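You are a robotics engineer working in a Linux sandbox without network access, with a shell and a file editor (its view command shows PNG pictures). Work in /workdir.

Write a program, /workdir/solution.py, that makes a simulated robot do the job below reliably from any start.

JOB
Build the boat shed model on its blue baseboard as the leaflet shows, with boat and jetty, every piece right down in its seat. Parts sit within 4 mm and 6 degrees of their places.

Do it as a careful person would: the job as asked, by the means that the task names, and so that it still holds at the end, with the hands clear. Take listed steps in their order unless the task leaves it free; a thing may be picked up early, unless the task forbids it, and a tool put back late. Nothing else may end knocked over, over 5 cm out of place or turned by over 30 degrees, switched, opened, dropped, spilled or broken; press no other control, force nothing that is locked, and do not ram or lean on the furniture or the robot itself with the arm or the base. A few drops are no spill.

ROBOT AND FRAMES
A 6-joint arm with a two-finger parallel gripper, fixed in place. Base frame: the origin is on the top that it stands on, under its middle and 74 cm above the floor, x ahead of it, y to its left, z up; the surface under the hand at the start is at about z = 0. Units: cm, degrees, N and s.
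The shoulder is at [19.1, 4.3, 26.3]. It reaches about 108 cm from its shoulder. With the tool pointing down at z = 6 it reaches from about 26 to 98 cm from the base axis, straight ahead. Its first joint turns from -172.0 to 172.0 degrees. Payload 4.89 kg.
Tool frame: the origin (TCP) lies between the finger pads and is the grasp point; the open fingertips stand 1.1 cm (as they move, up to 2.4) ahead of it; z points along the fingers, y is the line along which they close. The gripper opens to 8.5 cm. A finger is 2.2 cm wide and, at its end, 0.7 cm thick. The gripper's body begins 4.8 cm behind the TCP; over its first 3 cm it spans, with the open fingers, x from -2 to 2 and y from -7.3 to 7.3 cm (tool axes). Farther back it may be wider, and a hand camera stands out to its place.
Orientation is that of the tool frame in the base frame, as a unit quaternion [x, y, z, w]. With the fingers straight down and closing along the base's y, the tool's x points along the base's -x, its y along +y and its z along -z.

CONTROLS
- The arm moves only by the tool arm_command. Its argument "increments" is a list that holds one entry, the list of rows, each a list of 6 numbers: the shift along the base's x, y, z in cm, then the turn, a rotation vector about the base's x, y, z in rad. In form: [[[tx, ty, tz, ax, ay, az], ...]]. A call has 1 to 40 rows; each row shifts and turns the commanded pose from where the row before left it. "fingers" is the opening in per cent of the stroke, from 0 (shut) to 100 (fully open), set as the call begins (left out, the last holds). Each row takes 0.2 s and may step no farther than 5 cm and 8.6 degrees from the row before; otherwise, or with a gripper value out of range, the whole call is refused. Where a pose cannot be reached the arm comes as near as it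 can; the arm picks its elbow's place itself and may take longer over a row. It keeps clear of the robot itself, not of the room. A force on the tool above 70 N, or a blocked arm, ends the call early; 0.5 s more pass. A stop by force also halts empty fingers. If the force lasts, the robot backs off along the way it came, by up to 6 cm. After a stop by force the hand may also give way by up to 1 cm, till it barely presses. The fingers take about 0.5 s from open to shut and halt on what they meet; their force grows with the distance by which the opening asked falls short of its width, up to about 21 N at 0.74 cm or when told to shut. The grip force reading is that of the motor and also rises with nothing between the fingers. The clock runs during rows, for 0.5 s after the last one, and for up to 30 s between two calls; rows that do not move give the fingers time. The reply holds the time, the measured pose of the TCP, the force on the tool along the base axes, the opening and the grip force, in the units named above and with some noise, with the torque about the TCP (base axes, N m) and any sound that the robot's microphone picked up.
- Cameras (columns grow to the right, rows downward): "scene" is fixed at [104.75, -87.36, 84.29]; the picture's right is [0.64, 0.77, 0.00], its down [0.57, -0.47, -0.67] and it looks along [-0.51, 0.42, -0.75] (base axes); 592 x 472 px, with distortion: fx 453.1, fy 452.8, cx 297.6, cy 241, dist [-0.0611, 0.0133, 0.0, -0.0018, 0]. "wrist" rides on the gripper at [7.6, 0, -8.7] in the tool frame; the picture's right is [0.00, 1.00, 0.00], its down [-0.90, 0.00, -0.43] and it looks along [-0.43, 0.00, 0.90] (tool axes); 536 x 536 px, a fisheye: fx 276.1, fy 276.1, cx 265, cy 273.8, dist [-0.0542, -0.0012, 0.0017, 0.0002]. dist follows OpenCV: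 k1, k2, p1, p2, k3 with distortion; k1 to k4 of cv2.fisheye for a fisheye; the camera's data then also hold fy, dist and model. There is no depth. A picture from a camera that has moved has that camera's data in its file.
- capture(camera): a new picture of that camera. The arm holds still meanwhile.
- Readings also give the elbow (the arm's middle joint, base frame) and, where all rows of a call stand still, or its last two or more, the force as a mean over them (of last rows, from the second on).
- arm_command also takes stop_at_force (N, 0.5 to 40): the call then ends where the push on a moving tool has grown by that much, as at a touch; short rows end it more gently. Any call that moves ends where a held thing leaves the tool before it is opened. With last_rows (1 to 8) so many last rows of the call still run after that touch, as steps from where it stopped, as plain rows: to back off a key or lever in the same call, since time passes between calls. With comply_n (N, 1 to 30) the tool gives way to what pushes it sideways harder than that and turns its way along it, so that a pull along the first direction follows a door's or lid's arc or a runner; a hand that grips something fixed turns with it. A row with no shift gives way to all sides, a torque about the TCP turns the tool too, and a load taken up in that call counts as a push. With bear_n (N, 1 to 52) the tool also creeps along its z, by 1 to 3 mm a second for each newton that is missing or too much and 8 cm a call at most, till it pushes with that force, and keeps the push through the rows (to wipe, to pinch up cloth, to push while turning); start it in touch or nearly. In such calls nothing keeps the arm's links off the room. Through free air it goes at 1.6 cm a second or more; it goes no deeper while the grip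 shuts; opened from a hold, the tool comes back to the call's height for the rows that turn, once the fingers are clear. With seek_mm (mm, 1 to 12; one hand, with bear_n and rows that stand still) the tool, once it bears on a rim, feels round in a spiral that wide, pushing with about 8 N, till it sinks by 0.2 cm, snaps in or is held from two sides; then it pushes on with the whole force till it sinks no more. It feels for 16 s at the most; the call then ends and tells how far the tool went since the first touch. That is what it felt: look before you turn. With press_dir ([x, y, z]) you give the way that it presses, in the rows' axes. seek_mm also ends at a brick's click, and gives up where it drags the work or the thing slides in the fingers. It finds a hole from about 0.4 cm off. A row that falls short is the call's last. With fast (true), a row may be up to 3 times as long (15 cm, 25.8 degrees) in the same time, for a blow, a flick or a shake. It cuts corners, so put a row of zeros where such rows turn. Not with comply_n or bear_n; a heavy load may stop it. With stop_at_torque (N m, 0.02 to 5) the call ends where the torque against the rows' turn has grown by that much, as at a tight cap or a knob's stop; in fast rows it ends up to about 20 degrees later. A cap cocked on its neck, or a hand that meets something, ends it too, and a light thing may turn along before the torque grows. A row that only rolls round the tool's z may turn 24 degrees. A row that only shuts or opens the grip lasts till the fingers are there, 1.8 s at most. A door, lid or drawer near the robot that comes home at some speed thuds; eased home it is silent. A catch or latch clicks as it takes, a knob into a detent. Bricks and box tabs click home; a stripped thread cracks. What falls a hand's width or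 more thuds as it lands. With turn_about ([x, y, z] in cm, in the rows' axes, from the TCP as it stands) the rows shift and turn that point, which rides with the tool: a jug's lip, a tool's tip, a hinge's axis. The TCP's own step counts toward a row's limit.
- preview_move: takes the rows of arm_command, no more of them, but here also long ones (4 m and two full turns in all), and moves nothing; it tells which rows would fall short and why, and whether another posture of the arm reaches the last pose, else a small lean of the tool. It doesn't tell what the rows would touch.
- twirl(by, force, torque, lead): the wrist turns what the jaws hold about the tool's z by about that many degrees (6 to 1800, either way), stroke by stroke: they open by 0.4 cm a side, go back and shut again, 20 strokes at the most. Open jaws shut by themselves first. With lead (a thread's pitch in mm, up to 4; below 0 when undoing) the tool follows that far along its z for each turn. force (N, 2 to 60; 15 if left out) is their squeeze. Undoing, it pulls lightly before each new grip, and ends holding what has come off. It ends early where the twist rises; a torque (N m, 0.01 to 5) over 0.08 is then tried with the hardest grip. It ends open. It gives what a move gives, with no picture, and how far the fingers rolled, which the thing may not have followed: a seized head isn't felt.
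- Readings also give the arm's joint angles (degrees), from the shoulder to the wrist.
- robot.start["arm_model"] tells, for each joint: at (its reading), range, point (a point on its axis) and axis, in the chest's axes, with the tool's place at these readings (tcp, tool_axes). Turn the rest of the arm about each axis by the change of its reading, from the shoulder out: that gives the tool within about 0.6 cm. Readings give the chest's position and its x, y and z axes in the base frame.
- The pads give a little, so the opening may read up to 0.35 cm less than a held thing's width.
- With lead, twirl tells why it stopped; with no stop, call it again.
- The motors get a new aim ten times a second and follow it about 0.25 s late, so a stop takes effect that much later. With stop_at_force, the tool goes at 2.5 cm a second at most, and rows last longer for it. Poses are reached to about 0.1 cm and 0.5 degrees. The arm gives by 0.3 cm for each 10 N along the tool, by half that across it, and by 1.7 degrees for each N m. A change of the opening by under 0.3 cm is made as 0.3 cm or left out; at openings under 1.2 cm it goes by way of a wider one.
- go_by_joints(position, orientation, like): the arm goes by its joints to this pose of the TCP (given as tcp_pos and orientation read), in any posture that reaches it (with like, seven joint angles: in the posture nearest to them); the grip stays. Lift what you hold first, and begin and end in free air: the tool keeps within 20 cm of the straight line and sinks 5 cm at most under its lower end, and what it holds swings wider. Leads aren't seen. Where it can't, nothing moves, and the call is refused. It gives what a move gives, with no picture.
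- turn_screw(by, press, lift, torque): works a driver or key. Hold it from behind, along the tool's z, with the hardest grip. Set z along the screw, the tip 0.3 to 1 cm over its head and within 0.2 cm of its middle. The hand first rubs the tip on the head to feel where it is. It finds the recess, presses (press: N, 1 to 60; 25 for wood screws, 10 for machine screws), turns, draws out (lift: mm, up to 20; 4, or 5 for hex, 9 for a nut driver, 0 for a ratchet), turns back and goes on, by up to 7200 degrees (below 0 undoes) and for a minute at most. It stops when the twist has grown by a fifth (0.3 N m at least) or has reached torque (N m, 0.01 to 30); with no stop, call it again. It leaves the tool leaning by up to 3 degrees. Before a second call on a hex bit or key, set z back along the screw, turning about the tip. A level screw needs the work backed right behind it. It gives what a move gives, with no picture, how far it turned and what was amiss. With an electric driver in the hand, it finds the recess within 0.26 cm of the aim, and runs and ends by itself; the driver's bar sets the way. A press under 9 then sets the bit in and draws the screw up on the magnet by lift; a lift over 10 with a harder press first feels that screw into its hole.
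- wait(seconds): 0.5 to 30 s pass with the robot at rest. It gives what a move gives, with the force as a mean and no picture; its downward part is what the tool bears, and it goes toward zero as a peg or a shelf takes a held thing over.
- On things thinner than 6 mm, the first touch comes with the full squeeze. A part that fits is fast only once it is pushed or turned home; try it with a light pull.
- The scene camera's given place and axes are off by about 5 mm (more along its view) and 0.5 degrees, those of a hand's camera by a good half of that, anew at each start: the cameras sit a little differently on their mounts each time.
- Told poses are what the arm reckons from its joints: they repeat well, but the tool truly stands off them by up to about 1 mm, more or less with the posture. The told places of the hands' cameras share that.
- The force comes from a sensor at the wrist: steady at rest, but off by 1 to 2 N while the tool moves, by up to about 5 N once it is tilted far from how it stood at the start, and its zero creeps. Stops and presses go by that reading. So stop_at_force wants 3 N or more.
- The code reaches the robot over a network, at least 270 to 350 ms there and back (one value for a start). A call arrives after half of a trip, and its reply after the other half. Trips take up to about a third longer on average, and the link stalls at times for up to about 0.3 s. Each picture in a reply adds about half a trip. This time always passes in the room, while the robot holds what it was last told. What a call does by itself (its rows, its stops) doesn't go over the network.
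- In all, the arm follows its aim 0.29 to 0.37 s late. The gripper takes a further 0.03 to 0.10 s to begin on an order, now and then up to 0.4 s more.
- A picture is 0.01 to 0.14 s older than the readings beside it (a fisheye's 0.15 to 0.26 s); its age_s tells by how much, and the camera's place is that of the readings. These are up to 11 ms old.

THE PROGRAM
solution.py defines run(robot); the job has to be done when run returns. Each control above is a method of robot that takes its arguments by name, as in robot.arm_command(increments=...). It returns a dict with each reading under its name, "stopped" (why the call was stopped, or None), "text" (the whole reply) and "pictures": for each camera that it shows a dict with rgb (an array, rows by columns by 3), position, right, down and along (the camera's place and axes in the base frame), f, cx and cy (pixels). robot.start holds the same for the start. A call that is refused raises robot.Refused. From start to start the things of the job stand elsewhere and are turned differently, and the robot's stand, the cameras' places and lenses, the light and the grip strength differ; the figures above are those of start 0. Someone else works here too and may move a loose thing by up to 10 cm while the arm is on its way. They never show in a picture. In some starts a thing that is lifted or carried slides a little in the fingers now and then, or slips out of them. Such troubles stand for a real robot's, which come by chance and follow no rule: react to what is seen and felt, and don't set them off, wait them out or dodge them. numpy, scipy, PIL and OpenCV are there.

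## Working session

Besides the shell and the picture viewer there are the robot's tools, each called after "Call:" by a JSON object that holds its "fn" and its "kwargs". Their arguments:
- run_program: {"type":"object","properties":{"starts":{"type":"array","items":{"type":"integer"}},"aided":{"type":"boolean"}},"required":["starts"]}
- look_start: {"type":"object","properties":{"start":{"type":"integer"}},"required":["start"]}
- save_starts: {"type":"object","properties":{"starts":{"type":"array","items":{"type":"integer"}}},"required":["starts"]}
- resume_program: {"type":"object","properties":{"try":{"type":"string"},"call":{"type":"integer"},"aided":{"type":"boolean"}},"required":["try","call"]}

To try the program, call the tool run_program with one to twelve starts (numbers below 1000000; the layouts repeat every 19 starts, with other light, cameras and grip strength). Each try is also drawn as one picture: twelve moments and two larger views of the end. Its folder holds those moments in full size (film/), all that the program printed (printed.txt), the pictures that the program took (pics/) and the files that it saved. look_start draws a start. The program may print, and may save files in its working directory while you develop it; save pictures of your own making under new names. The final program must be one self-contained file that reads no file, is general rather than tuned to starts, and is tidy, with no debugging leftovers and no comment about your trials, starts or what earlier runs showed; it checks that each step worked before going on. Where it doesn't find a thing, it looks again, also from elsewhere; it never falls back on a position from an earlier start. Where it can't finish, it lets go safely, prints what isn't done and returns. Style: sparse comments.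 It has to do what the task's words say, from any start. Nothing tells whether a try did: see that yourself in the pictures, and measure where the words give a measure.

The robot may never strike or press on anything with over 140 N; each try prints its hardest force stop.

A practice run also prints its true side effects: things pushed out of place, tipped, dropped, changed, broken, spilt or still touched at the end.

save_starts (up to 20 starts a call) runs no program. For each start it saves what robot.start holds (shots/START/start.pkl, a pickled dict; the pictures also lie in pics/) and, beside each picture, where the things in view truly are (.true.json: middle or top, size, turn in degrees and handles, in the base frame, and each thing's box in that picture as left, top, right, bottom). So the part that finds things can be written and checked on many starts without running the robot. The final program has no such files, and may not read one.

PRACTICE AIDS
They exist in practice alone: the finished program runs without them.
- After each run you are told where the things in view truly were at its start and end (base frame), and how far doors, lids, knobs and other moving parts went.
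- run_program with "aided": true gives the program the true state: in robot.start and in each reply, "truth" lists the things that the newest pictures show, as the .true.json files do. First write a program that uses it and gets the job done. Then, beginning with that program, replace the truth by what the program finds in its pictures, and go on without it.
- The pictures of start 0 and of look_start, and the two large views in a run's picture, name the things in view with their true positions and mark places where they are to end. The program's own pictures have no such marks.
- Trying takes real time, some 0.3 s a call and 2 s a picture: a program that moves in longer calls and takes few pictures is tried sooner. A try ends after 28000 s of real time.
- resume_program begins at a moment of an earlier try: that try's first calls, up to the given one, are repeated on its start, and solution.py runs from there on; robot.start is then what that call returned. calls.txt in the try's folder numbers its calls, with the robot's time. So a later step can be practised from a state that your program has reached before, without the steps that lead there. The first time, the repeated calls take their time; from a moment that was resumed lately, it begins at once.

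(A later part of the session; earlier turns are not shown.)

Call:
{"fn": "run_program", "kwargs": {"starts": [8,5,12,16], "aided": true}}

```text
start 8: the program ran to its end; ended at 129 s after 67 calls; force stops 0; side effects: none; picture: runs/006_start8/film.png
truly, at the start (base frame, cm): boat shed baseboard middle [34.6, -49.6, 1.9], turned 130.0 degrees; model post middle [52.6, -75.0, 6.2], turned 135.0 degrees; model post middle [49.2, -71.7, 6.2], turned 135.0 degrees; model post middle [45.9, -68.4, 6.2], turned 135.0 degrees; model post middle [56.0, -71.6, 6.2], turned 135.0 degrees; model post middle [52.6, -68.3, 6.2], turned 135.0 degrees; model post middle [49.3, -65.0, 6.2], turned 135.0 degrees; model window wall middle [65.8, -55.1, 4.7], turned 135.0 degrees; model window wall middle [62.2, -58.7, 4.7], turned 135.0 degrees; model door wall middle [58.7, -62.2, 4.7], turned 135.0 degrees; model rowing boat middle [35.1, -83.6, 1.2], turned -113.0 degrees; model jetty middle [72.6, -67.7, 1.9], turned -180.0 degrees; model wall beam middle [49.0, -30.1, 0.6], turned 133.0 degrees; model wall beam middle [46.0, -36.9, 0.6], turned 140.0 degrees; model roof truss middle [19.5, -35.0, 3.8], turned 135.0 degrees; model roof truss middle [15.6, -31.1, 3.8], turned 135.0 degrees
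truly, at the end (base frame, cm): boat shed baseboard middle [34.6, -49.6, 1.9], turned 130.0 degrees; model post middle [52.6, -75.0, 6.2], turned 135.0 degrees; model post middle [49.2, -71.7, 6.2], turned 135.0 degrees; model post middle [45.9, -68.4, 6.2], turned 135.0 degrees; model post middle [56.0, -71.6, 6.2], turned 135.0 degrees; model post middle [52.6, -68.3, 6.2], turned 135.0 degrees; model post middle [49.3, -65.0, 6.2], turned 135.0 degrees; model window wall middle [65.8, -55.1, 4.7], turned 135.0 degrees; model window wall middle [62.3, -58.8, 4.7], turned 136.0 degrees; model door wall middle [58.7, -62.2, 4.7], turned 135.0 degrees; model rowing boat middle [35.1, -83.6, 1.2], turned -113.0 degrees; model jetty middle [72.6, -67.7, 1.9], turned -180.0 degrees; model wall beam middle [49.0, -30.1, 0.6], turned 133.0 degrees; model wall beam middle [46.0, -36.9, 0.6], turned 140.0 degrees; model roof truss middle [19.5, -35.0, 3.8], turned 135.0 degrees; model roof truss middle [15.6, -31.1, 3.8], turned 135.0 degrees
calib pos [ 34.554 -49.564   3.02 ] yaw 130.43 tilt [ 0.09 -0.07] 0.273839336837322 [-0.017 -0.091 -0.101  0.001 -0.002  0.   ]

start 5: the program ran to its end; ended at 50 s after 25 calls; force stops 0; side effects: none; picture: runs/006_start5/film.png
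truly, at the start (base frame, cm): boat shed baseboard middle [32.2, -48.2, 1.9], turned 132.0 degrees; model post middle [52.5, -75.0, 6.2], turned 135.0 degrees; model post middle [49.2, -71.7, 6.2], turned 135.0 degrees; model post middle [45.9, -68.4, 6.2], turned 135.0 degrees; model post middle [55.9, -71.6, 6.2], turned 135.0 degrees; model post middle [52.6, -68.3, 6.2], turned 135.0 degrees; model post middle [49.3, -65.0, 6.2], turned 135.0 degrees; model window wall middle [65.8, -55.2, 4.7], turned 135.0 degrees; model window wall middle [62.2, -58.7, 4.7], turned 135.0 degrees; model door wall middle [58.7, -62.2, 4.7], turned 135.0 degrees; model rowing boat middle [60.6, -87.6, 1.2], turned -148.0 degrees; model jetty middle [77.3, -65.2, 1.9], turned 59.0 degrees; model wall beam middle [56.5, -41.1, 0.6], turned 136.0 degrees; model wall beam middle [49.7, -41.4, 0.6], turned 129.0 degrees; model roof truss middle [19.4, -35.0, 3.8], turned 135.0 degrees; model roof truss middle [15.6, -31.1, 3.8], turned 135.0 degrees
truly, at the end (base frame, cm): boat shed baseboard middle [32.2, -48.2, 1.9], turned 132.0 degrees; model post middle [52.5, -75.0, 6.2], turned 135.0 degrees; model post middle [49.2, -71.7, 6.2], turned 135.0 degrees; model post middle [45.9, -68.4, 6.2], turned 135.0 degrees; model post middle [55.9, -71.6, 6.2], turned 135.0 degrees; model post middle [52.6, -68.3, 6.2], turned 135.0 degrees; model post middle [49.3, -65.0, 6.2], turned 135.0 degrees; model window wall middle [65.8, -55.2, 4.7], turned 135.0 degrees; model window wall middle [62.2, -58.7, 4.7], turned 135.0 degrees; model door wall middle [58.7, -62.2, 4.7], turned 135.0 degrees; model rowing boat middle [60.6, -87.6, 1.2], turned -148.0 degrees; model jetty middle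 [77.3, -65.2, 1.9], turned 59.0 degrees; model wall beam middle [56.5, -41.1, 0.6], turned 136.0 degrees; model wall beam middle [49.7, -41.4, 0.6], turned 129.0 degrees; model roof truss middle [19.4, -35.0, 3.8], turned 135.0 degrees; model roof truss middle [15.6, -31.1, 3.8], turned 135.0 degrees
calib pos [ 32.113 -48.261   3.04 ] yaw 132.66 tilt [0.05 0.04] 0.34049473162728044 [ 0.028  0.221  0.471  0.004  0.002 -0.003]

start 12: the program ran to its end; ended at 50 s after 25 calls; force stops 0; side effects: none; picture: runs/006_start12/film.png
truly, at the start (base frame, cm): boat shed baseboard middle [37.0, -51.2, 1.9], turned 124.0 degrees; model post middle [52.6, -75.0, 6.2], turned 135.0 degrees; model post middle [49.2, -71.7, 6.2], turned 135.0 degrees; model post middle [45.9, -68.4, 6.2], turned 135.0 degrees; model post middle [56.0, -71.6, 6.2], turned 135.0 degrees; model post middle [52.6, -68.3, 6.2], turned 135.0 degrees; model post middle [49.3, -65.0, 6.2], turned 135.0 degrees; model window wall middle [65.8, -55.1, 4.7], turned 135.0 degrees; model window wall middle [62.2, -58.7, 4.7], turned 135.0 degrees; model door wall middle [58.7, -62.2, 4.7], turned 135.0 degrees; model rowing boat middle [65.6, -76.8, 1.2], turned -142.0 degrees; model jetty middle [80.4, -75.3, 1.9], turned -104.0 degrees; model wall beam middle [52.5, -34.7, 0.6], turned 135.0 degrees; model wall beam middle [46.7, -34.7, 0.6], turned 138.0 degrees; model roof truss middle [19.5, -35.0, 3.8], turned 135.0 degrees; model roof truss middle [15.6, -31.1, 3.8], turned 135.0 degrees
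truly, at the end (base frame, cm): boat shed baseboard middle [37.0, -51.2, 1.9], turned 124.0 degrees; model post middle [52.6, -75.0, 6.2], turned 135.0 degrees; model post middle [49.2, -71.7, 6.2], turned 135.0 degrees; model post middle [45.9, -68.4, 6.2], turned 135.0 degrees; model post middle [56.0, -71.6, 6.2], turned 135.0 degrees; model post middle [52.6, -68.3, 6.2], turned 135.0 degrees; model post middle [49.3, -65.0, 6.2], turned 135.0 degrees; model window wall middle [65.8, -55.1, 4.7], turned 135.0 degrees; model window wall middle [62.2, -58.7, 4.7], turned 135.0 degrees; model door wall middle [58.7, -62.2, 4.7], turned 135.0 degrees; model rowing boat middle [65.6, -76.8, 1.2], turned -142.0 degrees; model jetty middle [80.4, -75.3, 1.9], turned -104.0 degrees; model wall beam middle [52.5, -34.7, 0.6], turned 135.0 degrees; model wall beam middle [46.7, -34.7, 0.6], turned 138.0 degrees; model roof truss middle [19.5, -35.0, 3.8], turned 135.0 degrees; model roof truss middle [15.6, -31.1, 3.8], turned 135.0 degrees
calib pos [ 37.006 -51.122   3.002] yaw 123.75 tilt [ 0.08 -0.05] 0.26243661696355375 [-0.04   0.063 -1.089  0.003  0.004 -0.   ]

start 16: the program ran to its end; ended at 87 s after 46 calls; force stops 0; side effects: none; picture: runs/006_start16/film.png
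truly, at the start (base frame, cm): boat shed baseboard middle [34.5, -50.2, 1.9], turned 143.0 degrees; model post middle [52.6, -75.0, 6.2], turned 135.0 degrees; model post middle [49.2, -71.7, 6.2], turned 135.0 degrees; model post middle [45.9, -68.4, 6.2], turned 135.0 degrees; model post middle [56.0, -71.6, 6.2], turned 135.0 degrees; model post middle [52.6, -68.3, 6.2], turned 135.0 degrees; model post middle [49.3, -65.0, 6.2], turned 135.0 degrees; model window wall middle [65.8, -55.1, 4.7], turned 135.0 degrees; model window wall middle [62.2, -58.7, 4.7], turned 135.0 degrees; model door wall middle [58.7, -62.2, 4.7], turned 135.0 degrees; model rowing boat middle [67.7, -82.8, 1.2], turned -147.0 degrees; model jetty middle [71.9, -68.4, 1.9], turned 46.0 degrees; model wall beam middle [50.8, -32.9, 0.6], turned 131.0 degrees; model wall beam middle [45.9, -37.4, 0.6], turned 144.0 degrees; model roof truss middle [19.5, -35.0, 3.8], turned 135.0 degrees; model roof truss middle [15.6, -31.1, 3.8], turned 135.0 degrees
truly, at the end (base frame, cm): boat shed baseboard middle [27.7, -54.0, 1.9], turned 143.0 degrees; model post middle [52.6, -75.0, 6.2], turned 135.0 degrees; model post middle [45.9, -68.4, 6.2], turned 135.0 degrees; model post middle [56.0, -71.6, 6.2], turned 135.0 degrees; model post middle [52.6, -68.3, 6.2], turned 135.0 degrees; model post middle [49.3, -65.0, 6.2], turned 135.0 degrees; model window wall middle [65.8, -55.1, 4.7], turned 135.0 degrees; model window wall middle [62.4, -58.7, 4.7], turned 135.0 degrees; model door wall middle [58.7, -62.2, 4.7], turned 135.0 degrees; model rowing boat middle [67.7, -82.8, 1.2], turned -147.0 degrees; model jetty middle [71.9, -68.4, 1.9], turned 46.0 degrees; model wall beam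 middle [50.8, -32.9, 0.6], turned 131.0 degrees; model wall beam middle [45.9, -37.4, 0.6], turned 144.0 degrees; model roof truss middle [19.5, -35.0, 3.8], turned 135.0 degrees; model roof truss middle [15.6, -31.1, 3.8], turned 135.0 degrees; model roof truss middle [11.7, -27.2, 3.8], turned 135.0 degrees
calib pos [ 34.512 -50.121   3.019] yaw 142.71 tilt [-0.17 -0.14] 0.255971004715823 [-0.259 -0.028  0.334 -0.005 -0.003  0.007]
```

```bash
cd /workdir; ls; ls runs; cat build.sh; wc -l src/*.py exp/*.py; cat src/a_geom.py src/b_parts.py
```

```text
__pycache__
build.sh
cam.py
dev.py
exp
grid.py
kin.py
lib0.py
mont.py
pics
runs
shots
solution.py
src
start0
t1.py
t2.py
t3.py
t4.py
t5.py
t6.py
tmp
002_start10
003_start10
004_start10
005_start10
006_start12
006_start16
006_start5
006_start8
#!/bin/bash
cd /workdir; cat src/*.py $@ > solution.py; python3 -m py_compile solution.py
  151 src/a_geom.py
   63 src/b_parts.py
  280 src/c_view.py
   96 src/d_arm.py
   77 src/e_job.py
    3 exp/dbg.py
   36 exp/e1.py
   22 exp/e2.py
  728 total
import functools
import itertools

import cv2
import numpy as np
from scipy import ndimage
from scipy.spatial import ConvexHull
from scipy.spatial.transform import Rotation

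EX, EY, EZ = np.eye(3)


# ---------------------------------------------------------------- frames

def frame(rot=None, pos=(0, 0, 0)):
    m = np.eye(4)
    if rot is not None:
        m[:3, :3] = rot
    m[:3, 3] = pos
    return m


def spin(vec):
    return Rotation.from_rotvec(vec).as_matrix()


def rotvec(rot):
    return Rotation.from_matrix(rot[:3, :3]).as_rotvec()


def at(x=0.0, y=0.0, z=0.0, yaw=0.0):
    return frame(spin(EZ * np.radians(yaw)), (x, y, z))


def inv(m):
    return frame(m[:3, :3].T, -m[:3, :3].T @ m[:3, 3])


def apply(m, pts):
    return np.asarray(pts, float) @ m[:3, :3].T + m[:3, 3]


def unit(v):
    return v / (np.linalg.norm(v, axis=-1, keepdims=True) + 1e-12)


def wrap(deg, period=360.0):
    return (deg + period / 2) % period - period / 2


def heading(v):
    return np.degrees(np.arctan2(v[1], v[0]))


def yaw_of(m):
    return heading(m[:3, 0])


def tilt_of(m):
    return np.degrees(np.arccos(np.clip(m[2, 2], -1, 1)))


def shifted(m, d):
    return frame(m[:3, :3], m[:3, 3] + d)


def apart(a, b):
    return np.linalg.norm(a[:3, 3] - b[:3, 3]), np.degrees(np.linalg.norm(rotvec(inv(a) @ b)))


# ---------------------------------------------------------------- shapes

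def box(x0, x1, y0, y1, z0, z1):
    return np.array(list(itertools.product((x0, x1), (y0, y1), (z0, z1))), float)


def slab(outline, axis, lo, hi):
    return np.array([np.insert(np.array(p, float), axis, h) for p in outline for h in (lo, hi)])


def rect(x, y, dx, dy, z):
    return [(x + a * dx / 2, y + b * dy / 2, z) for a, b in ((-1, -1), (1, -1), (1, 1), (-1, 1))]


def ring(x, y, r, z, n=12):
    r = r / np.cos(np.pi / n)
    return [(x + r * np.cos(a), y + r * np.sin(a), z) for a in np.arange(n) * 2 * np.pi / n]


def along(a, b, step):
    a, b = np.array(a, float), np.array(b, float)
    length = np.linalg.norm(b - a)
    n = max(1, int(round(length / step)))
    s = 0.5 + (np.arange(n) + 0.5 - n / 2) / n * max(0.0, 1 - 0.1 / length)
    return a + s[:, None] * (b - a), np.tile(unit(b - a), (n, 1))


class Shape:
    """Convex solids, upright rods and outlines drawn on faces, with points along their edges."""

    def __init__(self, solids, rods=(), loops=(), step=0.3, creases=True):
        rod_solids = [np.array(ring(x, y, r * 0.9, z0, 8) + ring(x, y, r * 0.9, z1, 8))
                      for x, y, r, z0, z1 in rods]
        hulls = [ConvexHull(s) for s in list(solids) + rod_solids]
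        planes = [np.unique(h.equations.round(6) + 0.0, axis=0) for h in hulls]
        most = max(map(len, planes))
        self.planes = np.array([p[np.arange(most) % len(p)] for p in planes])
        self.solids = [h.points for h in hulls]
        self.corners = np.vstack(self.solids)
        self.lo, self.hi = self.corners.min(0), self.corners.max(0)
        rows = [np.zeros((0, 7))]
        for hull in hulls[:len(solids) if creases else 0]:
            for pts, tan in self._edges(hull, step):
                rows.append(np.c_[pts, tan, np.zeros(len(pts))][self._is_crease(pts, tan[0])])
        for loop in loops:
            for a, b in zip(loop, loop[1:] + loop[:1]):
                pts, tan = along(a, b, step)
                rows.append(np.c_[pts, tan, np.zeros(len(pts))])
        for x, y, r, z0, z1 in rods:
            pts, tan = along((x, y, z0), (x, y, z1), step / 2)
            rows += [np.c_[pts, tan, np.full(len(pts), side)] for side in (r, -r)]
        rows = np.vstack(rows)
        self.pts, self.tan, self.radius = rows[:, :3], rows[:, 3:6], rows[:, 6]

    @staticmethod
    def _edges(hull, step):
        for i, (face, others) in enumerate(zip(hull.simplices, hull.neighbors)):
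            for k, j in enumerate(others):
                if j > i and hull.equations[i, :3] @ hull.equations[j, :3] < 0.94:
                    yield along(*hull.points[np.delete(face, k)], step)

    def _is_crease(self, pts, tan):
        a = unit(np.cross(tan, EX if abs(tan[0]) < 0.7 else EY))
        ang = (np.arange(36) + 0.5) * np.pi / 18
        around = 0.02 * (np.cos(ang)[:, None] * a + np.sin(ang)[:, None] * np.cross(tan, a))
        inside = self.depth((pts[:, None] + around).reshape(-1, 3)) > -1e-4
        return inside.reshape(len(pts), -1).mean(1) < 0.45

    def depth(self, pts):
        return -(pts @ self.planes[..., :3].transpose(0, 2, 1) + self.planes[:, None, :, 3]).max(2).min(0)

    def hides(self, pts, eye, grow):
        """Which of the points lie behind this shape, grown by a margin, as seen from the eye."""
        normals, offsets = self.planes[..., :3], self.planes[..., 3] - grow
        start = (normals @ eye + offsets)[:, None]
        slope = (pts - eye) @ normals.transpose(0, 2, 1)
        slope[np.abs(slope) < 1e-9] = 1e-9
        t = -start / slope
        enter = np.where(slope < 0, t, 0).max(2)
        leave = np.where(slope > 0, t, 1).min(2)
        return (np.maximum(enter, 0) < np.minimum(leave, 1)).any(0)


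# ---------------------------------------------------------------- the kit
# Each part's origin is under its middle, x along its length. The baseboard's is on its top face.

SOCKETS = [(x, y) for y in (8.5, -3.5) for x in (-10, 0, 10)]
BOARD = Shape([box(-14.5, 14.5, -10, 10, -3, 0)], creases=False, loops=(
    [rect(0, 0, 29, 20, 0)]
    + [rect(x, y, 1.48, 1.48, 0) for x, y in SOCKETS]
    + [rect(-5, 8.5, 6.08, 0.68, 0), rect(5, 8.5, 6.08, 0.68, 0), rect(-10, 2.5, 0.68, 6.08, 0)]
    + [ring(x, y, 0.35, 0, 8) for x in (1.2, 11.2) for y in (-6.5, -8.3)]))
POST = Shape([box(-0.7, 0.7, -0.7, 0.7, 0, 9.6)], rods=[(0, 0, 0.34, 9.6, 11.3)], step=0.15)
BEAM = Shape([box(-11.8, 11.8, -0.9, 0.9, 0, 1.2)], loops=[ring(x, 0, 0.38, 1.2) for x in (-10, 0, 10)], step=0.25)


def wall(half, trim):
    x, z0, z1 = trim
    return Shape([box(-half, half, -0.27, 0.27, 1.2, 8.4), box(-3, 3, -0.27, 0.27, 0, 1.3)],
                 loops=[[(-x, y, z0), (x, y, z0), (x, y, z1), (-x, y, z1)] for y in (-0.31, 0.31)], step=0.2)


def truss():
    def roof(x):
        return 1.2 + 0.7 * (8.5 - x)
    half = [[(8.5, 1.2), (5.25, roof(5.25)), (5.25, 1.37), (5.5, 1.2)],
            [(5.5, 1.2), (5.5, 3.0), (3.95, 3.0), (3.95, 2.28)],
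            [(3.95, 2.28), (3.95, roof(3.95)), (0.65, roof(0.65)), (0.65, 4.6)]]
    solids = [box(-8.5, 8.5, -0.7, 0.7, 0, 1.2), box(-0.65, 0.65, -0.7, 0.7, 1.2, 5.8)]
    solids += [slab([(s * x, z) for x, z in part], 1, -0.7, 0.7) for part in half for s in (-1, 1)]
    return Shape(solids, step=0.25)


def purlin():
    feet = [(-12.5, -10.75), (-9.25, -0.75), (0.75, 9.25), (10.75, 12.5)]
    return Shape([box(-12.5, 12.5, -0.6, 0.6, 0.4, 1.9)] + [box(a, b, -0.6, 0.6, 0, 0.5) for a, b in feet], step=0.25)


WINDOW_WALL, DOOR_WALL = wall(4.1, (1.95, 4.1, 6.85)), wall(5.1, (1.85, 1.25, 7.2))
TRUSS, PURLIN = truss(), purlin()


# ---------------------------------------------------------------- the hand

def tip_ahead(gap):
    return np.sqrt(5.7 ** 2 - (gap / 2 - 0.6) ** 2) - 3.3


def hand_solids(gap):
    g, tip = gap / 2, tip_ahead(gap)
    solids = [box(-1.6, 1.6, -4.2, 4.2, -9, -5.3), box(-3.75, 3.75, -4.2, 4.2, -14, -8)]
    for s in (-1, 1):
        outer = [(g + 0.15, tip - 4.0), (g + 2.9, tip - 4.0), (max(g + 3.2, 5.9), tip - 7.2), (4, -9), (g + 0.15, -6)]
        inner = [(g + 0.1, tip - 5.3), (g + 1.4, tip - 4.9), (2, -9), (0.6, -9), (0.6, -6.5)]
        solids += [box(-1.1, 1.1, s * (g + 0.02), s * (g + 0.7), tip - 4.0, tip),
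                   box(-0.8, 0.8, s * (g + 0.7), s * (g + 1.45), tip - 4.0, tip - 0.65),
                   slab([(s * y, z) for y, z in outer], 0, -1.4, 1.4),
                   slab([(s * y, z) for y, z in inner], 0, -1.95, 1.95)]
    return solids


@functools.lru_cache(maxsize=None)
def hand_shape(gap):
    return Shape(hand_solids(gap), creases=False)
```

```bash
cd /workdir; cat src/c_view.py src/d_arm.py src/e_job.py
```

```text
# ---------------------------------------------------------------- cameras and edge fitting

class View:
    def __init__(self, pic, mount=None, blockers=()):
        u, _, vt = np.linalg.svd(np.array([pic["right"], pic["down"], pic["along"]], float).T)
        self.told = frame(u @ vt, pic["position"])
        self.mount = np.eye(4) if mount is None else mount
        self.focal = np.array([pic["f"], pic.get("fy", pic["f"])])
        self.centre = np.array([pic["cx"], pic["cy"]])
        self.dist = np.array(pic.get("dist", np.zeros(5)), float)
        self.fisheye = pic.get("model") == "fisheye"
        self.img = np.asarray(pic["rgb"], np.float32)
        self.size = np.array(self.img.shape[1::-1])
        self.blockers = list(blockers)

    @property
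    def pose(self):
        return self.told @ self.mount

    def project(self, pts):
        q = apply(inv(self.pose), pts)
        k = self.dist
        if self.fisheye:
            r = np.hypot(q[..., 0], q[..., 1]) + 1e-9
            t = np.minimum(np.arctan2(r, q[..., 2]), 1.5)
            t2 = t * t
            xy = q[..., :2] * (t * (1 + t2 * (k[0] + t2 * (k[1] + t2 * (k[2] + t2 * k[3])))) / r)[..., None]
        else:
            a, b = (np.clip(q[..., i] / np.maximum(q[..., 2], 1e-3), -1.2, 1.2) for i in (0, 1))
            r2 = a * a + b * b
            g = 1 + r2 * (k[0] + r2 * (k[1] + r2 * k[4]))
            xy = np.stack([a * g + 2 * k[2] * a * b + k[3] * (r2 + 2 * a * a),
                           b * g + k[2] * (r2 + 2 * b * b) + 2 * k[3] * a * b], -1)
        return xy * self.focal + self.centre

    def shows(self, uv, margin=6):
        ok = ((uv > margin) & (uv < self.size - 1 - margin)).all(-1)
        if self.fisheye:
            ok &= np.linalg.norm(uv - self.centre, axis=-1) < self.size[0] / 2 - 8 - margin
        return ok

    def sample(self, uv, img=None):
        uv = uv.astype(np.float32)
        return cv2.remap(self.img if img is None else img, uv[..., 0], uv[..., 1], cv2.INTER_LINEAR,
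                         borderMode=cv2.BORDER_REPLICATE)

    def tint(self):
        """Log red/green, log blue/green and log brightness, each relative to the green table top."""
        log = np.log(cv2.GaussianBlur(self.img, (0, 0), 0.6) + 4)
        tint = np.dstack([log[..., 0] - log[..., 1], log[..., 2] - log[..., 1], log[..., 1]])
        green = (tint[..., 0] + tint[..., 1] < -0.22) & (tint[..., 0] < 0) & (tint[..., 1] < -0.04) & (tint[..., 2] > 3.7)
        return tint - (np.median(tint[green], 0) if green.sum() > 500 else np.float32([-0.12, -0.19, 4.7]))

    def clear(self):
        """1 where the picture shows the room, 0 on the hand and outside the lens."""
        uv = np.stack(np.meshgrid(*map(np.arange, self.size)), -1)
        clear = self.shows(uv, 1).astype(np.uint8)
        for shape, pose in self.blockers:
            for solid in shape.solids:
                rim = np.vstack([np.linspace(a, b, 5) for a, b in itertools.combinations(solid, 2)])
                cv2.fillConvexPoly(clear, cv2.convexHull(self.project(apply(pose, rim)).astype(np.int32)), 0)
        return cv2.erode(clear, np.ones((7, 7), np.uint8)).astype(np.float32)

    def likeness(self, colour):
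        lo, hi = np.float32(colour).T
        beyond = np.maximum(np.maximum(lo - self.tint, self.tint - hi), 0) / np.float32([0.03, 0.03, 0.12])
        return np.exp(-0.5 * (beyond ** 2).sum(2))

    def hidden(self, pts, bodies, grow):
        out = np.zeros(len(pts), bool)
        for shape, pose in bodies:
            back = inv(pose)
            out |= shape.hides(apply(back, pts), apply(back, self.pose[:3, 3]), grow)
        return out


class Edges:
    """The visible edge points of a shape in one view, each with the picture's contrast across it."""
    STEP = 0.5

    def __init__(self, view, shape, pose, others=(), reach=4.0):
        self.view = view
        eye = apply(inv(pose), view.pose[:3, 3])
        side = unit(np.cross(shape.tan, shape.pts - eye))
        local = shape.pts + side * shape.radius[:, None]
        keep = view.shows(view.project(apply(pose, local)))
        keep &= np.abs((unit(local - eye) * shape.tan).sum(1)) < 0.985
        self.total = len(local)
        keep[keep] = ~shape.hides(local[keep], eye, -0.004)
        keep[keep] = ~view.hidden(apply(pose, local[keep]), view.blockers, 0.12)
        keep[keep] = ~view.hidden(apply(pose, local[keep]), others, -0.01)
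        self.local, self.index = local[keep], np.flatnonzero(keep)
        self.count = len(self.local)
        if not self.count:
            return
        pts = apply(pose, self.local)
        self.uv = view.project(pts)
        tan = unit(view.project(pts + 0.01 * shape.tan[keep] @ pose[:3, :3].T) - self.uv)
        self.normal = tan[:, ::-1] * (1, -1)
        self.half = int(reach / self.STEP) + 6
        across = np.arange(-self.half, self.half + 1)[None, :, None] * self.STEP * self.normal[:, None]
        strip = sum(view.sample((self.uv + s * tan)[:, None] + across) for s in (-1.2, 0, 1.2)) / 3
        slope = ndimage.gaussian_filter1d(strip, 1.3, axis=1, order=1) / self.STEP
        grey = slope.mean(2, keepdims=True)
        self.contrast = np.sqrt(grey[..., 0] ** 2 + 1.5 * ((slope - grey) ** 2).sum(2))
        level = strip.mean((1, 2))[:, None] + 30
        self.strength = np.tanh(self.contrast / level * 22)

    def rows(self, pose):
        """Points in the base frame, their shift across the edge in pixels, and its gradient."""
        pts = apply(pose, self.local)
        uv = self.view.project(pts)
        grad = np.stack([((self.view.project(pts + 0.01 * e) - uv) * self.normal).sum(1) for e in np.eye(3)], 1)
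        return pts, ((uv - self.uv) * self.normal).sum(1), grad * 100

    def peaks(self, shift, window):
        """The strongest edge near each predicted place: its shift and a weight."""
        c = self.contrast
        offsets = np.arange(-self.half, self.half + 1) * self.STEP
        is_peak = np.zeros(c.shape, bool)
        is_peak[:, 1:-1] = (c[:, 1:-1] > c[:, :-2]) & (c[:, 1:-1] >= c[:, 2:])
        off = (offsets - shift[:, None]) / window
        merit = np.where(is_peak & (np.abs(off) < 1), c * (1 - 0.7 * off ** 2), 0)
        k = np.clip(merit.argmax(1), 1, c.shape[1] - 2)
        i = np.arange(len(k))
        a, b, d = c[i, k - 1], c[i, k], c[i, k + 1]
        fine = np.clip(0.5 * (a - d) / np.minimum(a - 2 * b + d, -1e-6), -0.5, 0.5)
        weight = np.where(merit[i, k] > 0, np.clip(self.strength[i, k] * 1.5 - 0.3, 0, 1), 0)
        return offsets[k] + fine * self.STEP, weight


def twist_rows(pts, grad, pose):
    return np.c_[grad @ pose[:3, :3], np.cross(pts - pose[:3, 3], grad) @ pose[:3, :3]]


def nudged(pose, step):
    return pose @ frame(spin(step[3:]), step[:3])


def offset(base, pose):
    d = inv(base) @ pose
    return np.r_[d[:3, 3], rotvec(d)]


def spreads(sigma):
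    return np.maximum(np.r_[sigma[:3], np.radians(sigma[3:])], 1e-5)


def robust(err, scale):
    return np.clip(1 - (err / scale) ** 2, 0, 1) ** 2


def search(views, shape, pose, span, others=()):
    """Best match of the edges among poses within the span (cm and degrees, in the shape's axes)."""
    span = spreads(span)
    arm = np.linalg.norm(shape.pts, axis=1).max()
    near = min(np.linalg.norm(v.pose[:3, 3] - pose[:3, 3]) / v.focal[0] for v in views)
    reach = min(45.0, (np.linalg.norm(span[:3]) + arm * np.linalg.norm(span[3:])) / near + 2)
    sets = [e for e in (Edges(v, shape, pose, others, reach) for v in views) if e.count]
    if not sets:
        return pose
    jac = np.vstack([twist_rows(*e.rows(pose)[::2], pose) for e in sets]) / Edges.STEP
    strength = np.vstack([e.strength for e in sets])
    pick = np.linspace(0, len(jac) - 1, min(len(jac), 500)).astype(int)
    jac, strength, half = jac[pick], strength[pick], sets[0].half
    strength = strength - 0.5 * ndimage.uniform_filter1d(strength, 17, axis=1)
    rng = np.random.default_rng(0)
    steps = np.vstack([np.zeros(6), rng.uniform(-1, 1, (3000, 6)) * span])
    for blur in (2.5, 1.5, 0.8, 0.5):
        smooth = ndimage.gaussian_filter1d(strength, blur, axis=1)
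        k = np.clip(np.rint(steps @ jac.T).astype(int) + half, 0, 2 * half)
        merit = smooth[np.arange(len(jac)), k].mean(1) - 0.004 * ((steps / span) ** 2).sum(1)
        best = steps[np.argsort(-merit)[:30]]
        jitter = np.minimum(span / 3, blur / np.sqrt((jac ** 2).mean(0) + 1e-9))
        steps = np.vstack([best, np.repeat(best, 30, 0) + rng.normal(size=(900, 6)) * jitter])
    return nudged(pose, best[0])


class Fit:
    """A shape's pose fitted to the edges in some views, held to a prior by sigma (cm and degrees)."""

    def __init__(self, views, shape, pose, sigma, others=(), span=None, prior=None):
        prior = pose if prior is None else prior
        stiff = 1 / spreads(sigma) ** 2
        if span is not None:
            pose = search(views, shape, pose, span, others)
        self.count, self.score, self.info = 0, 0.0, np.diag(stiff)
        for windows in ((2.5, 2.0, 1.5), (1.5, 1.2, 1.2)):
            sets = [e for e in (Edges(v, shape, pose, others) for v in views) if e.count]
            for window in windows if sets else ():
                jac, err, weight = [], [], []
                for e in sets:
                    pts, shift, grad = e.rows(pose)
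                    found, w = e.peaks(shift, window)
                    jac.append(twist_rows(pts, grad, pose))
                    err.append(found - shift)
                    weight.append(w)
                jac, err, weight = np.vstack(jac), np.concatenate(err), np.concatenate(weight)
                step = np.zeros(6)
                for _ in range(3):
                    w = weight * robust(err - jac @ step, window) / 0.6 ** 2
                    self.info = jac.T @ (jac * w[:, None]) + np.diag(stiff)
                    step = np.linalg.solve(self.info, jac.T @ (w * err) - stiff * offset(prior, pose))
                pose = nudged(pose, step)
                self.count = len(err)
                self.score = float(np.mean(np.minimum(2 * weight, 1) * (np.abs(err - jac @ step) < 0.8)))
        self.pose = pose


def calibrate(views, shape, pose, mount):
    """Fits the hand camera's mount and a level shape's pose together. The mount is changed in place."""
    stiff = 1 / np.r_[spreads((9, 9, 0.3, 0.1, 0.1, 9)), spreads((0.4, 0.4, 0.4, 0.6, 0.6, 0.6))] ** 2
    first = pose
    for turn in range(4):
        sets = []
        for v in views:
            own = pose if turn else Fit([v], shape, pose, (1, 1, 0.5, 0.6, 0.6, 2), span=(0.8, 0.8, 0.5, 0, 0, 1.5)).pose
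            e = Edges(v, shape, own)
            if e.count:
                sets.append((e, *e.peaks(np.zeros(e.count), 1.5)))
        for k in range(4):
            jac, err, weight = [], [], []
            for e, found, w in sets:
                pts, shift, grad = e.rows(pose)
                jac.append(np.c_[twist_rows(pts, grad, pose), -twist_rows(pts, grad, e.view.pose)])
                err.append(found - shift)
                weight.append(w)
            jac, err, weight = np.vstack(jac), np.concatenate(err), np.concatenate(weight)
            w = weight * (robust(err, 1.5) if turn or k > 1 else 1) / 0.6 ** 2
            pull = np.r_[offset(first, pose), offset(np.eye(4), mount)]
            step = np.linalg.solve(jac.T @ (jac * w[:, None]) + np.diag(stiff), jac.T @ (w * err) - stiff * pull)
            pose = nudged(pose, step[:6])
            mount[:] = nudged(mount, step[6:])
    return pose, float(np.sqrt((w * err ** 2).sum() / w.sum()))


def spot(views, colour, marks, area, count, period=180, step=0.25, yaw_step=3.0, spacing=2.0):
    """Places (merit, x, y, yaw) in the area where the marks fall on the colour in all views."""
    (x0, y0), (x1, y1) = area
    grid = np.stack(np.meshgrid(np.arange(x0, x1, step), np.arange(y0, y1, step)), -1)
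    levels, level_of = np.unique(np.round(marks[:, 2] * 4) / 4, return_inverse=True)
    pad = int(np.linalg.norm(marks[:, :2], axis=1).max() / step) + 2
    layers = [np.dstack([v.likeness(colour) * v.clear, v.clear]) for v in views]
    maps = []
    for z in levels:
        pts = np.dstack([grid, np.full(grid.shape[:2], z)])
        total = 0
        for view, layer in zip(views, layers):
            uv = view.project(pts)
            weight = view.shows(uv, 1) * (30 / np.linalg.norm(pts - view.pose[:3, 3], axis=2)) ** 2
            total = total + view.sample(uv, layer) * weight[..., None]
        share = (total[..., 0] + 0.004) / (total[..., 1] + 0.008)
        maps.append(np.pad(np.float32(share ** 2), pad))
    maps = np.array(maps)
    near = ndimage.maximum_filter(maps[level_of[0]], int(2 * np.linalg.norm(marks[0, :2]) / step) + 1)
    rows, cols = np.nonzero(near[pad:-pad, pad:-pad] > 0.3)
    if not len(rows):
        return []
    flat = (rows + pad) * maps.shape[2] + cols + pad
    best, best_yaw = np.zeros(len(flat)), np.zeros(len(flat))
    for yaw in np.arange(0, period, yaw_step):
        cells = np.rint(apply(at(yaw=yaw), marks)[:, :2] / step).astype(int)
        hops = (level_of * maps.shape[1] + cells[:, 1]) * maps.shape[2] + cells[:, 0]
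        merit = sum(maps.ravel()[flat + hop] for hop in hops) / len(hops)
        best_yaw[merit > best] = yaw
        best = np.maximum(best, merit)
    xy, found = grid[rows, cols], []
    while len(found) < count and best.max() > 0.3:
        top = best.max()
        tied = np.flatnonzero((best > top - 0.02) & (np.linalg.norm(xy - xy[best.argmax()], axis=1) < spacing))
        k = tied[np.linalg.norm(xy[tied] - xy[tied].mean(0), axis=1).argmin()]
        found.append((float(top), *xy[k], best_yaw[k]))
        local = apply(inv(at(*xy[k], 0, best_yaw[k])), np.c_[xy, np.zeros(len(xy))])
        best[(np.abs(local[:, :2]) < np.abs(marks[:, :2]).max(0) + spacing / 2).all(1)] = 0
        best[tied] = 0
    return found


# ---------------------------------------------------------------- the arm

def upright(pos, yaw):
    """Tool pose with the fingers straight down and the camera's side toward the given heading."""
    return frame(spin(EZ * np.radians(yaw)) @ np.diag([1.0, -1.0, -1.0]), pos)


def pitched(pose, deg):
    """Turns the tool about its closing line; a positive angle lays the wrist over to the camera's side."""
    return pose @ frame(spin(-EY * np.radians(deg)))


class Arm:
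    def __init__(self, robot):
        self.robot = robot
        self.mount = np.eye(4)
        model = robot.start["arm_model"]
        pts, side = np.array(model["point"]), np.array(model["axis"][1])
        flat = pts - np.outer(pts @ side, side)
        self.shoulder = pts[0] + robot.start["chest position"]
        self.links = np.linalg.norm(flat[3] - flat[1]), np.linalg.norm(flat[4] - flat[3])
        self.sideways = (pts[5] - pts[0]) @ side
        self.wrist = (pts[6] - pts[5]) @ np.array(model["axis"][5])
        self.length = (np.array(model["tcp"]) - pts[5]) @ np.array(model["axis"][6])
        self.read(robot.start)

    def read(self, reply):
        self.last = reply
        self.pose = frame(Rotation.from_quat(reply["orientation"]).as_matrix(), reply["tcp_pos"])
        self.gap = reply["finger_gap"]
        self.force = np.array(reply["force"], float)
        return reply

    def posture(self, pose):
        """First joint, elbow bend and last joint for a tool pose; the bend is 0 when out of reach."""
        z = pose[:3, 2]
        w = pose[:3, 3] - self.length * z - self.shoulder
        first = np.arctan2(w[1], w[0]) - np.arcsin(min(1.0, self.sideways / np.hypot(*w[:2])))
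        side = np.array([-np.sin(first), np.cos(first), 0])
        out = unit(np.cross(z, side))
        d = np.linalg.norm(w - self.wrist * out - self.sideways * side)
        a, b = self.links
        bend = np.arccos(np.clip((d * d - a * a - b * b) / (2 * a * b), -1, 1))
        last = np.arctan2(np.cross(-out, pose[:3, 0]) @ z, -out @ pose[:3, 0])
        return np.degrees([first, bend, last])

    def reaches(self, pose, bend=14.0):
        _, elbow, last = self.posture(pose)
        return bend < elbow < 162 and abs(last) < 168

    def _split(self, pose):
        """The tool's lean as a rotation vector, and its heading unwrapped for the last joint."""
        axis = np.cross(-EZ, pose[:3, 2])
        lean = unit(axis) * np.arctan2(np.linalg.norm(axis), -pose[2, 2])
        first, _, last = self.posture(pose)
        about = first + 180 - last
        return lean, about + wrap(heading(spin(-lean) @ pose[:3, 0]) - about)

    def path(self, start, goals, speed, turn=7.0):
        poses = [start]
        for goal in goals:
            here = poses[-1]
            (lean0, yaw0), (lean1, yaw1) = self._split(here), self._split(goal)
            swing = np.hypot(yaw1 - yaw0, np.degrees(np.linalg.norm(lean1 - lean0))) * 1.1
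            n = int(max(1, np.ceil(apart(here, goal)[0] / speed), np.ceil(swing / turn)))
            for s in np.arange(1, n + 1) / n:
                rot = spin(lean0 + s * (lean1 - lean0)) @ upright((0, 0, 0), yaw0 + s * (yaw1 - yaw0))[:3, :3]
                poses.append(frame(rot, here[:3, 3] + s * (goal[:3, 3] - here[:3, 3])))
        return [np.r_[b[:3, 3] - a[:3, 3], rotvec(b @ inv(a))].tolist() for a, b in zip(poses, poses[1:])]

    def command(self, rows, gap=None, **options):
        if gap is not None:
            options["fingers"] = float(np.clip(gap / 8.5 * 100, 0, 100))
        for k in range(0, len(rows), 40):
            if self.read(self.robot.arm_command(increments=[rows[k:k + 40]], **options))["stopped"]:
                break
        return self.last["stopped"]

    def go(self, *goals, speed=4.0, rest=1, **options):
        return self.command(self.path(self.pose, goals, speed) + [[0.0] * 6] * rest, **options)

    def grip(self, gap):
        self.command([[0.0] * 6] * 3, gap=gap)

    def view(self, pic):
        view = View(pic, self.mount, [(hand_shape(round(self.gap, 1)), self.pose)])
        view.tool = self.pose
        return view

    def look(self):
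        return self.view(self.robot.capture(camera="wrist")["pictures"]["wrist"])

    def look_scene(self):
        return View(self.robot.capture(camera="scene")["pictures"]["scene"])


# ---------------------------------------------------------------- the job

BLUE = ((-0.08, 0.02), (0.16, 0.28), (0.0, 0.75))
BOARD_MARKS = np.array([(0, 0, 3)] + [(x, y, 3) for x in (-13.5, -7, 7, 13.5) for y in (-9.3, -5, 0, 5, 9.3)], float)


class Failed(Exception):
    pass


def around(pos, radius):
    return pos[:2] - radius, pos[:2] + radius


class Builder:
    def __init__(self, robot):
        self.robot = robot
        self.arm = Arm(robot)
        self.board = None

    def outward(self, pos):
        return unit((pos - self.arm.shoulder) * (1, 1, 0))

    def overhead(self, pos, height, turn=0.0):
        """An upright pose over a place, drawn in to the arm's reach; the camera faces out, turned by turn."""
        out = self.outward(pos)
        pose = upright((pos[0], pos[1], height), heading(out) + 180 + turn)
        for _ in range(60):
            bend = self.arm.posture(pose)[1]
            if 25 < bend < 140:
                break
            pose = shifted(pose, out * (1 if bend > 90 else -1))
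        return pose

    def board_in(self, view, area):
        for _, x, y, yaw in spot([view], BLUE, BOARD_MARKS, area, 1, step=0.5):
            fits = [Fit([view], BOARD, at(x, y, 3, yaw + turn), (2, 2, 0.5, 0.6, 0.6, 4), span=(1.6, 1.6, 0.3, 0, 0, 4))
                    for turn in (0, 180)]
            best = max(fits, key=lambda f: f.score)
            if best.score > 0.7 and best.count > 300:
                return at(*best.pose[:2, 3], 3, yaw_of(best.pose))

    def find_board(self):
        arm = self.arm
        arm.go(shifted(arm.pose, EZ * max(0, 36 - arm.pose[2, 3])), gap=8.5)
        first = heading(self.outward(arm.pose[:3, 3]))
        sweep = [arm.shoulder + apply(at(yaw=first + turn), (55, 0, 0)) for turn in (0, 35, 70, -35)]
        for fallback in sweep:
            seen = spot([arm.look_scene()], BLUE, BOARD_MARKS, around(arm.shoulder, 105), 1, step=0.5)
            for place in [np.array([x, y, 0]) for merit, x, y, _ in seen if merit > 0.45] + [fallback]:
                arm.go(self.overhead(place, 36))
                board = self.board_in(arm.look(), around(arm.pose[:3, 3], 40))
                if board is not None:
                    return board
        raise Failed("the baseboard was not found")

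    def calibrate(self):
        arm, views = self.arm, []
        self.board = self.find_board()
        for turn, pitch in ((-125, 0), (-45, -22), (40, 12), (125, -10)):
            pose = pitched(self.overhead(self.board[:3, 3], 18, turn), pitch)
            arm.go(pose, rest=2)
            views.append(arm.look())
        self.board, rms = calibrate(views, BOARD, self.board, arm.mount)
        print('calib', desc(self.board), rms, offset(np.eye(4), arm.mount))
        return views

    def survey(self):
        arm, middle, views = self.arm, self.board[:3, 3], []
        out = self.outward(middle)
        side = np.cross(EZ, out)
        for ahead, aside, turn in ((-20, 10, 90), (-18, -6, 20), (0, 10, 80), (20, 10, 60), (35, 12, 10), (35, -10, -30)):
            arm.go(self.overhead(middle + ahead * out + aside * side, 27, turn), rest=2)
            views.append(arm.look())
        return views
```

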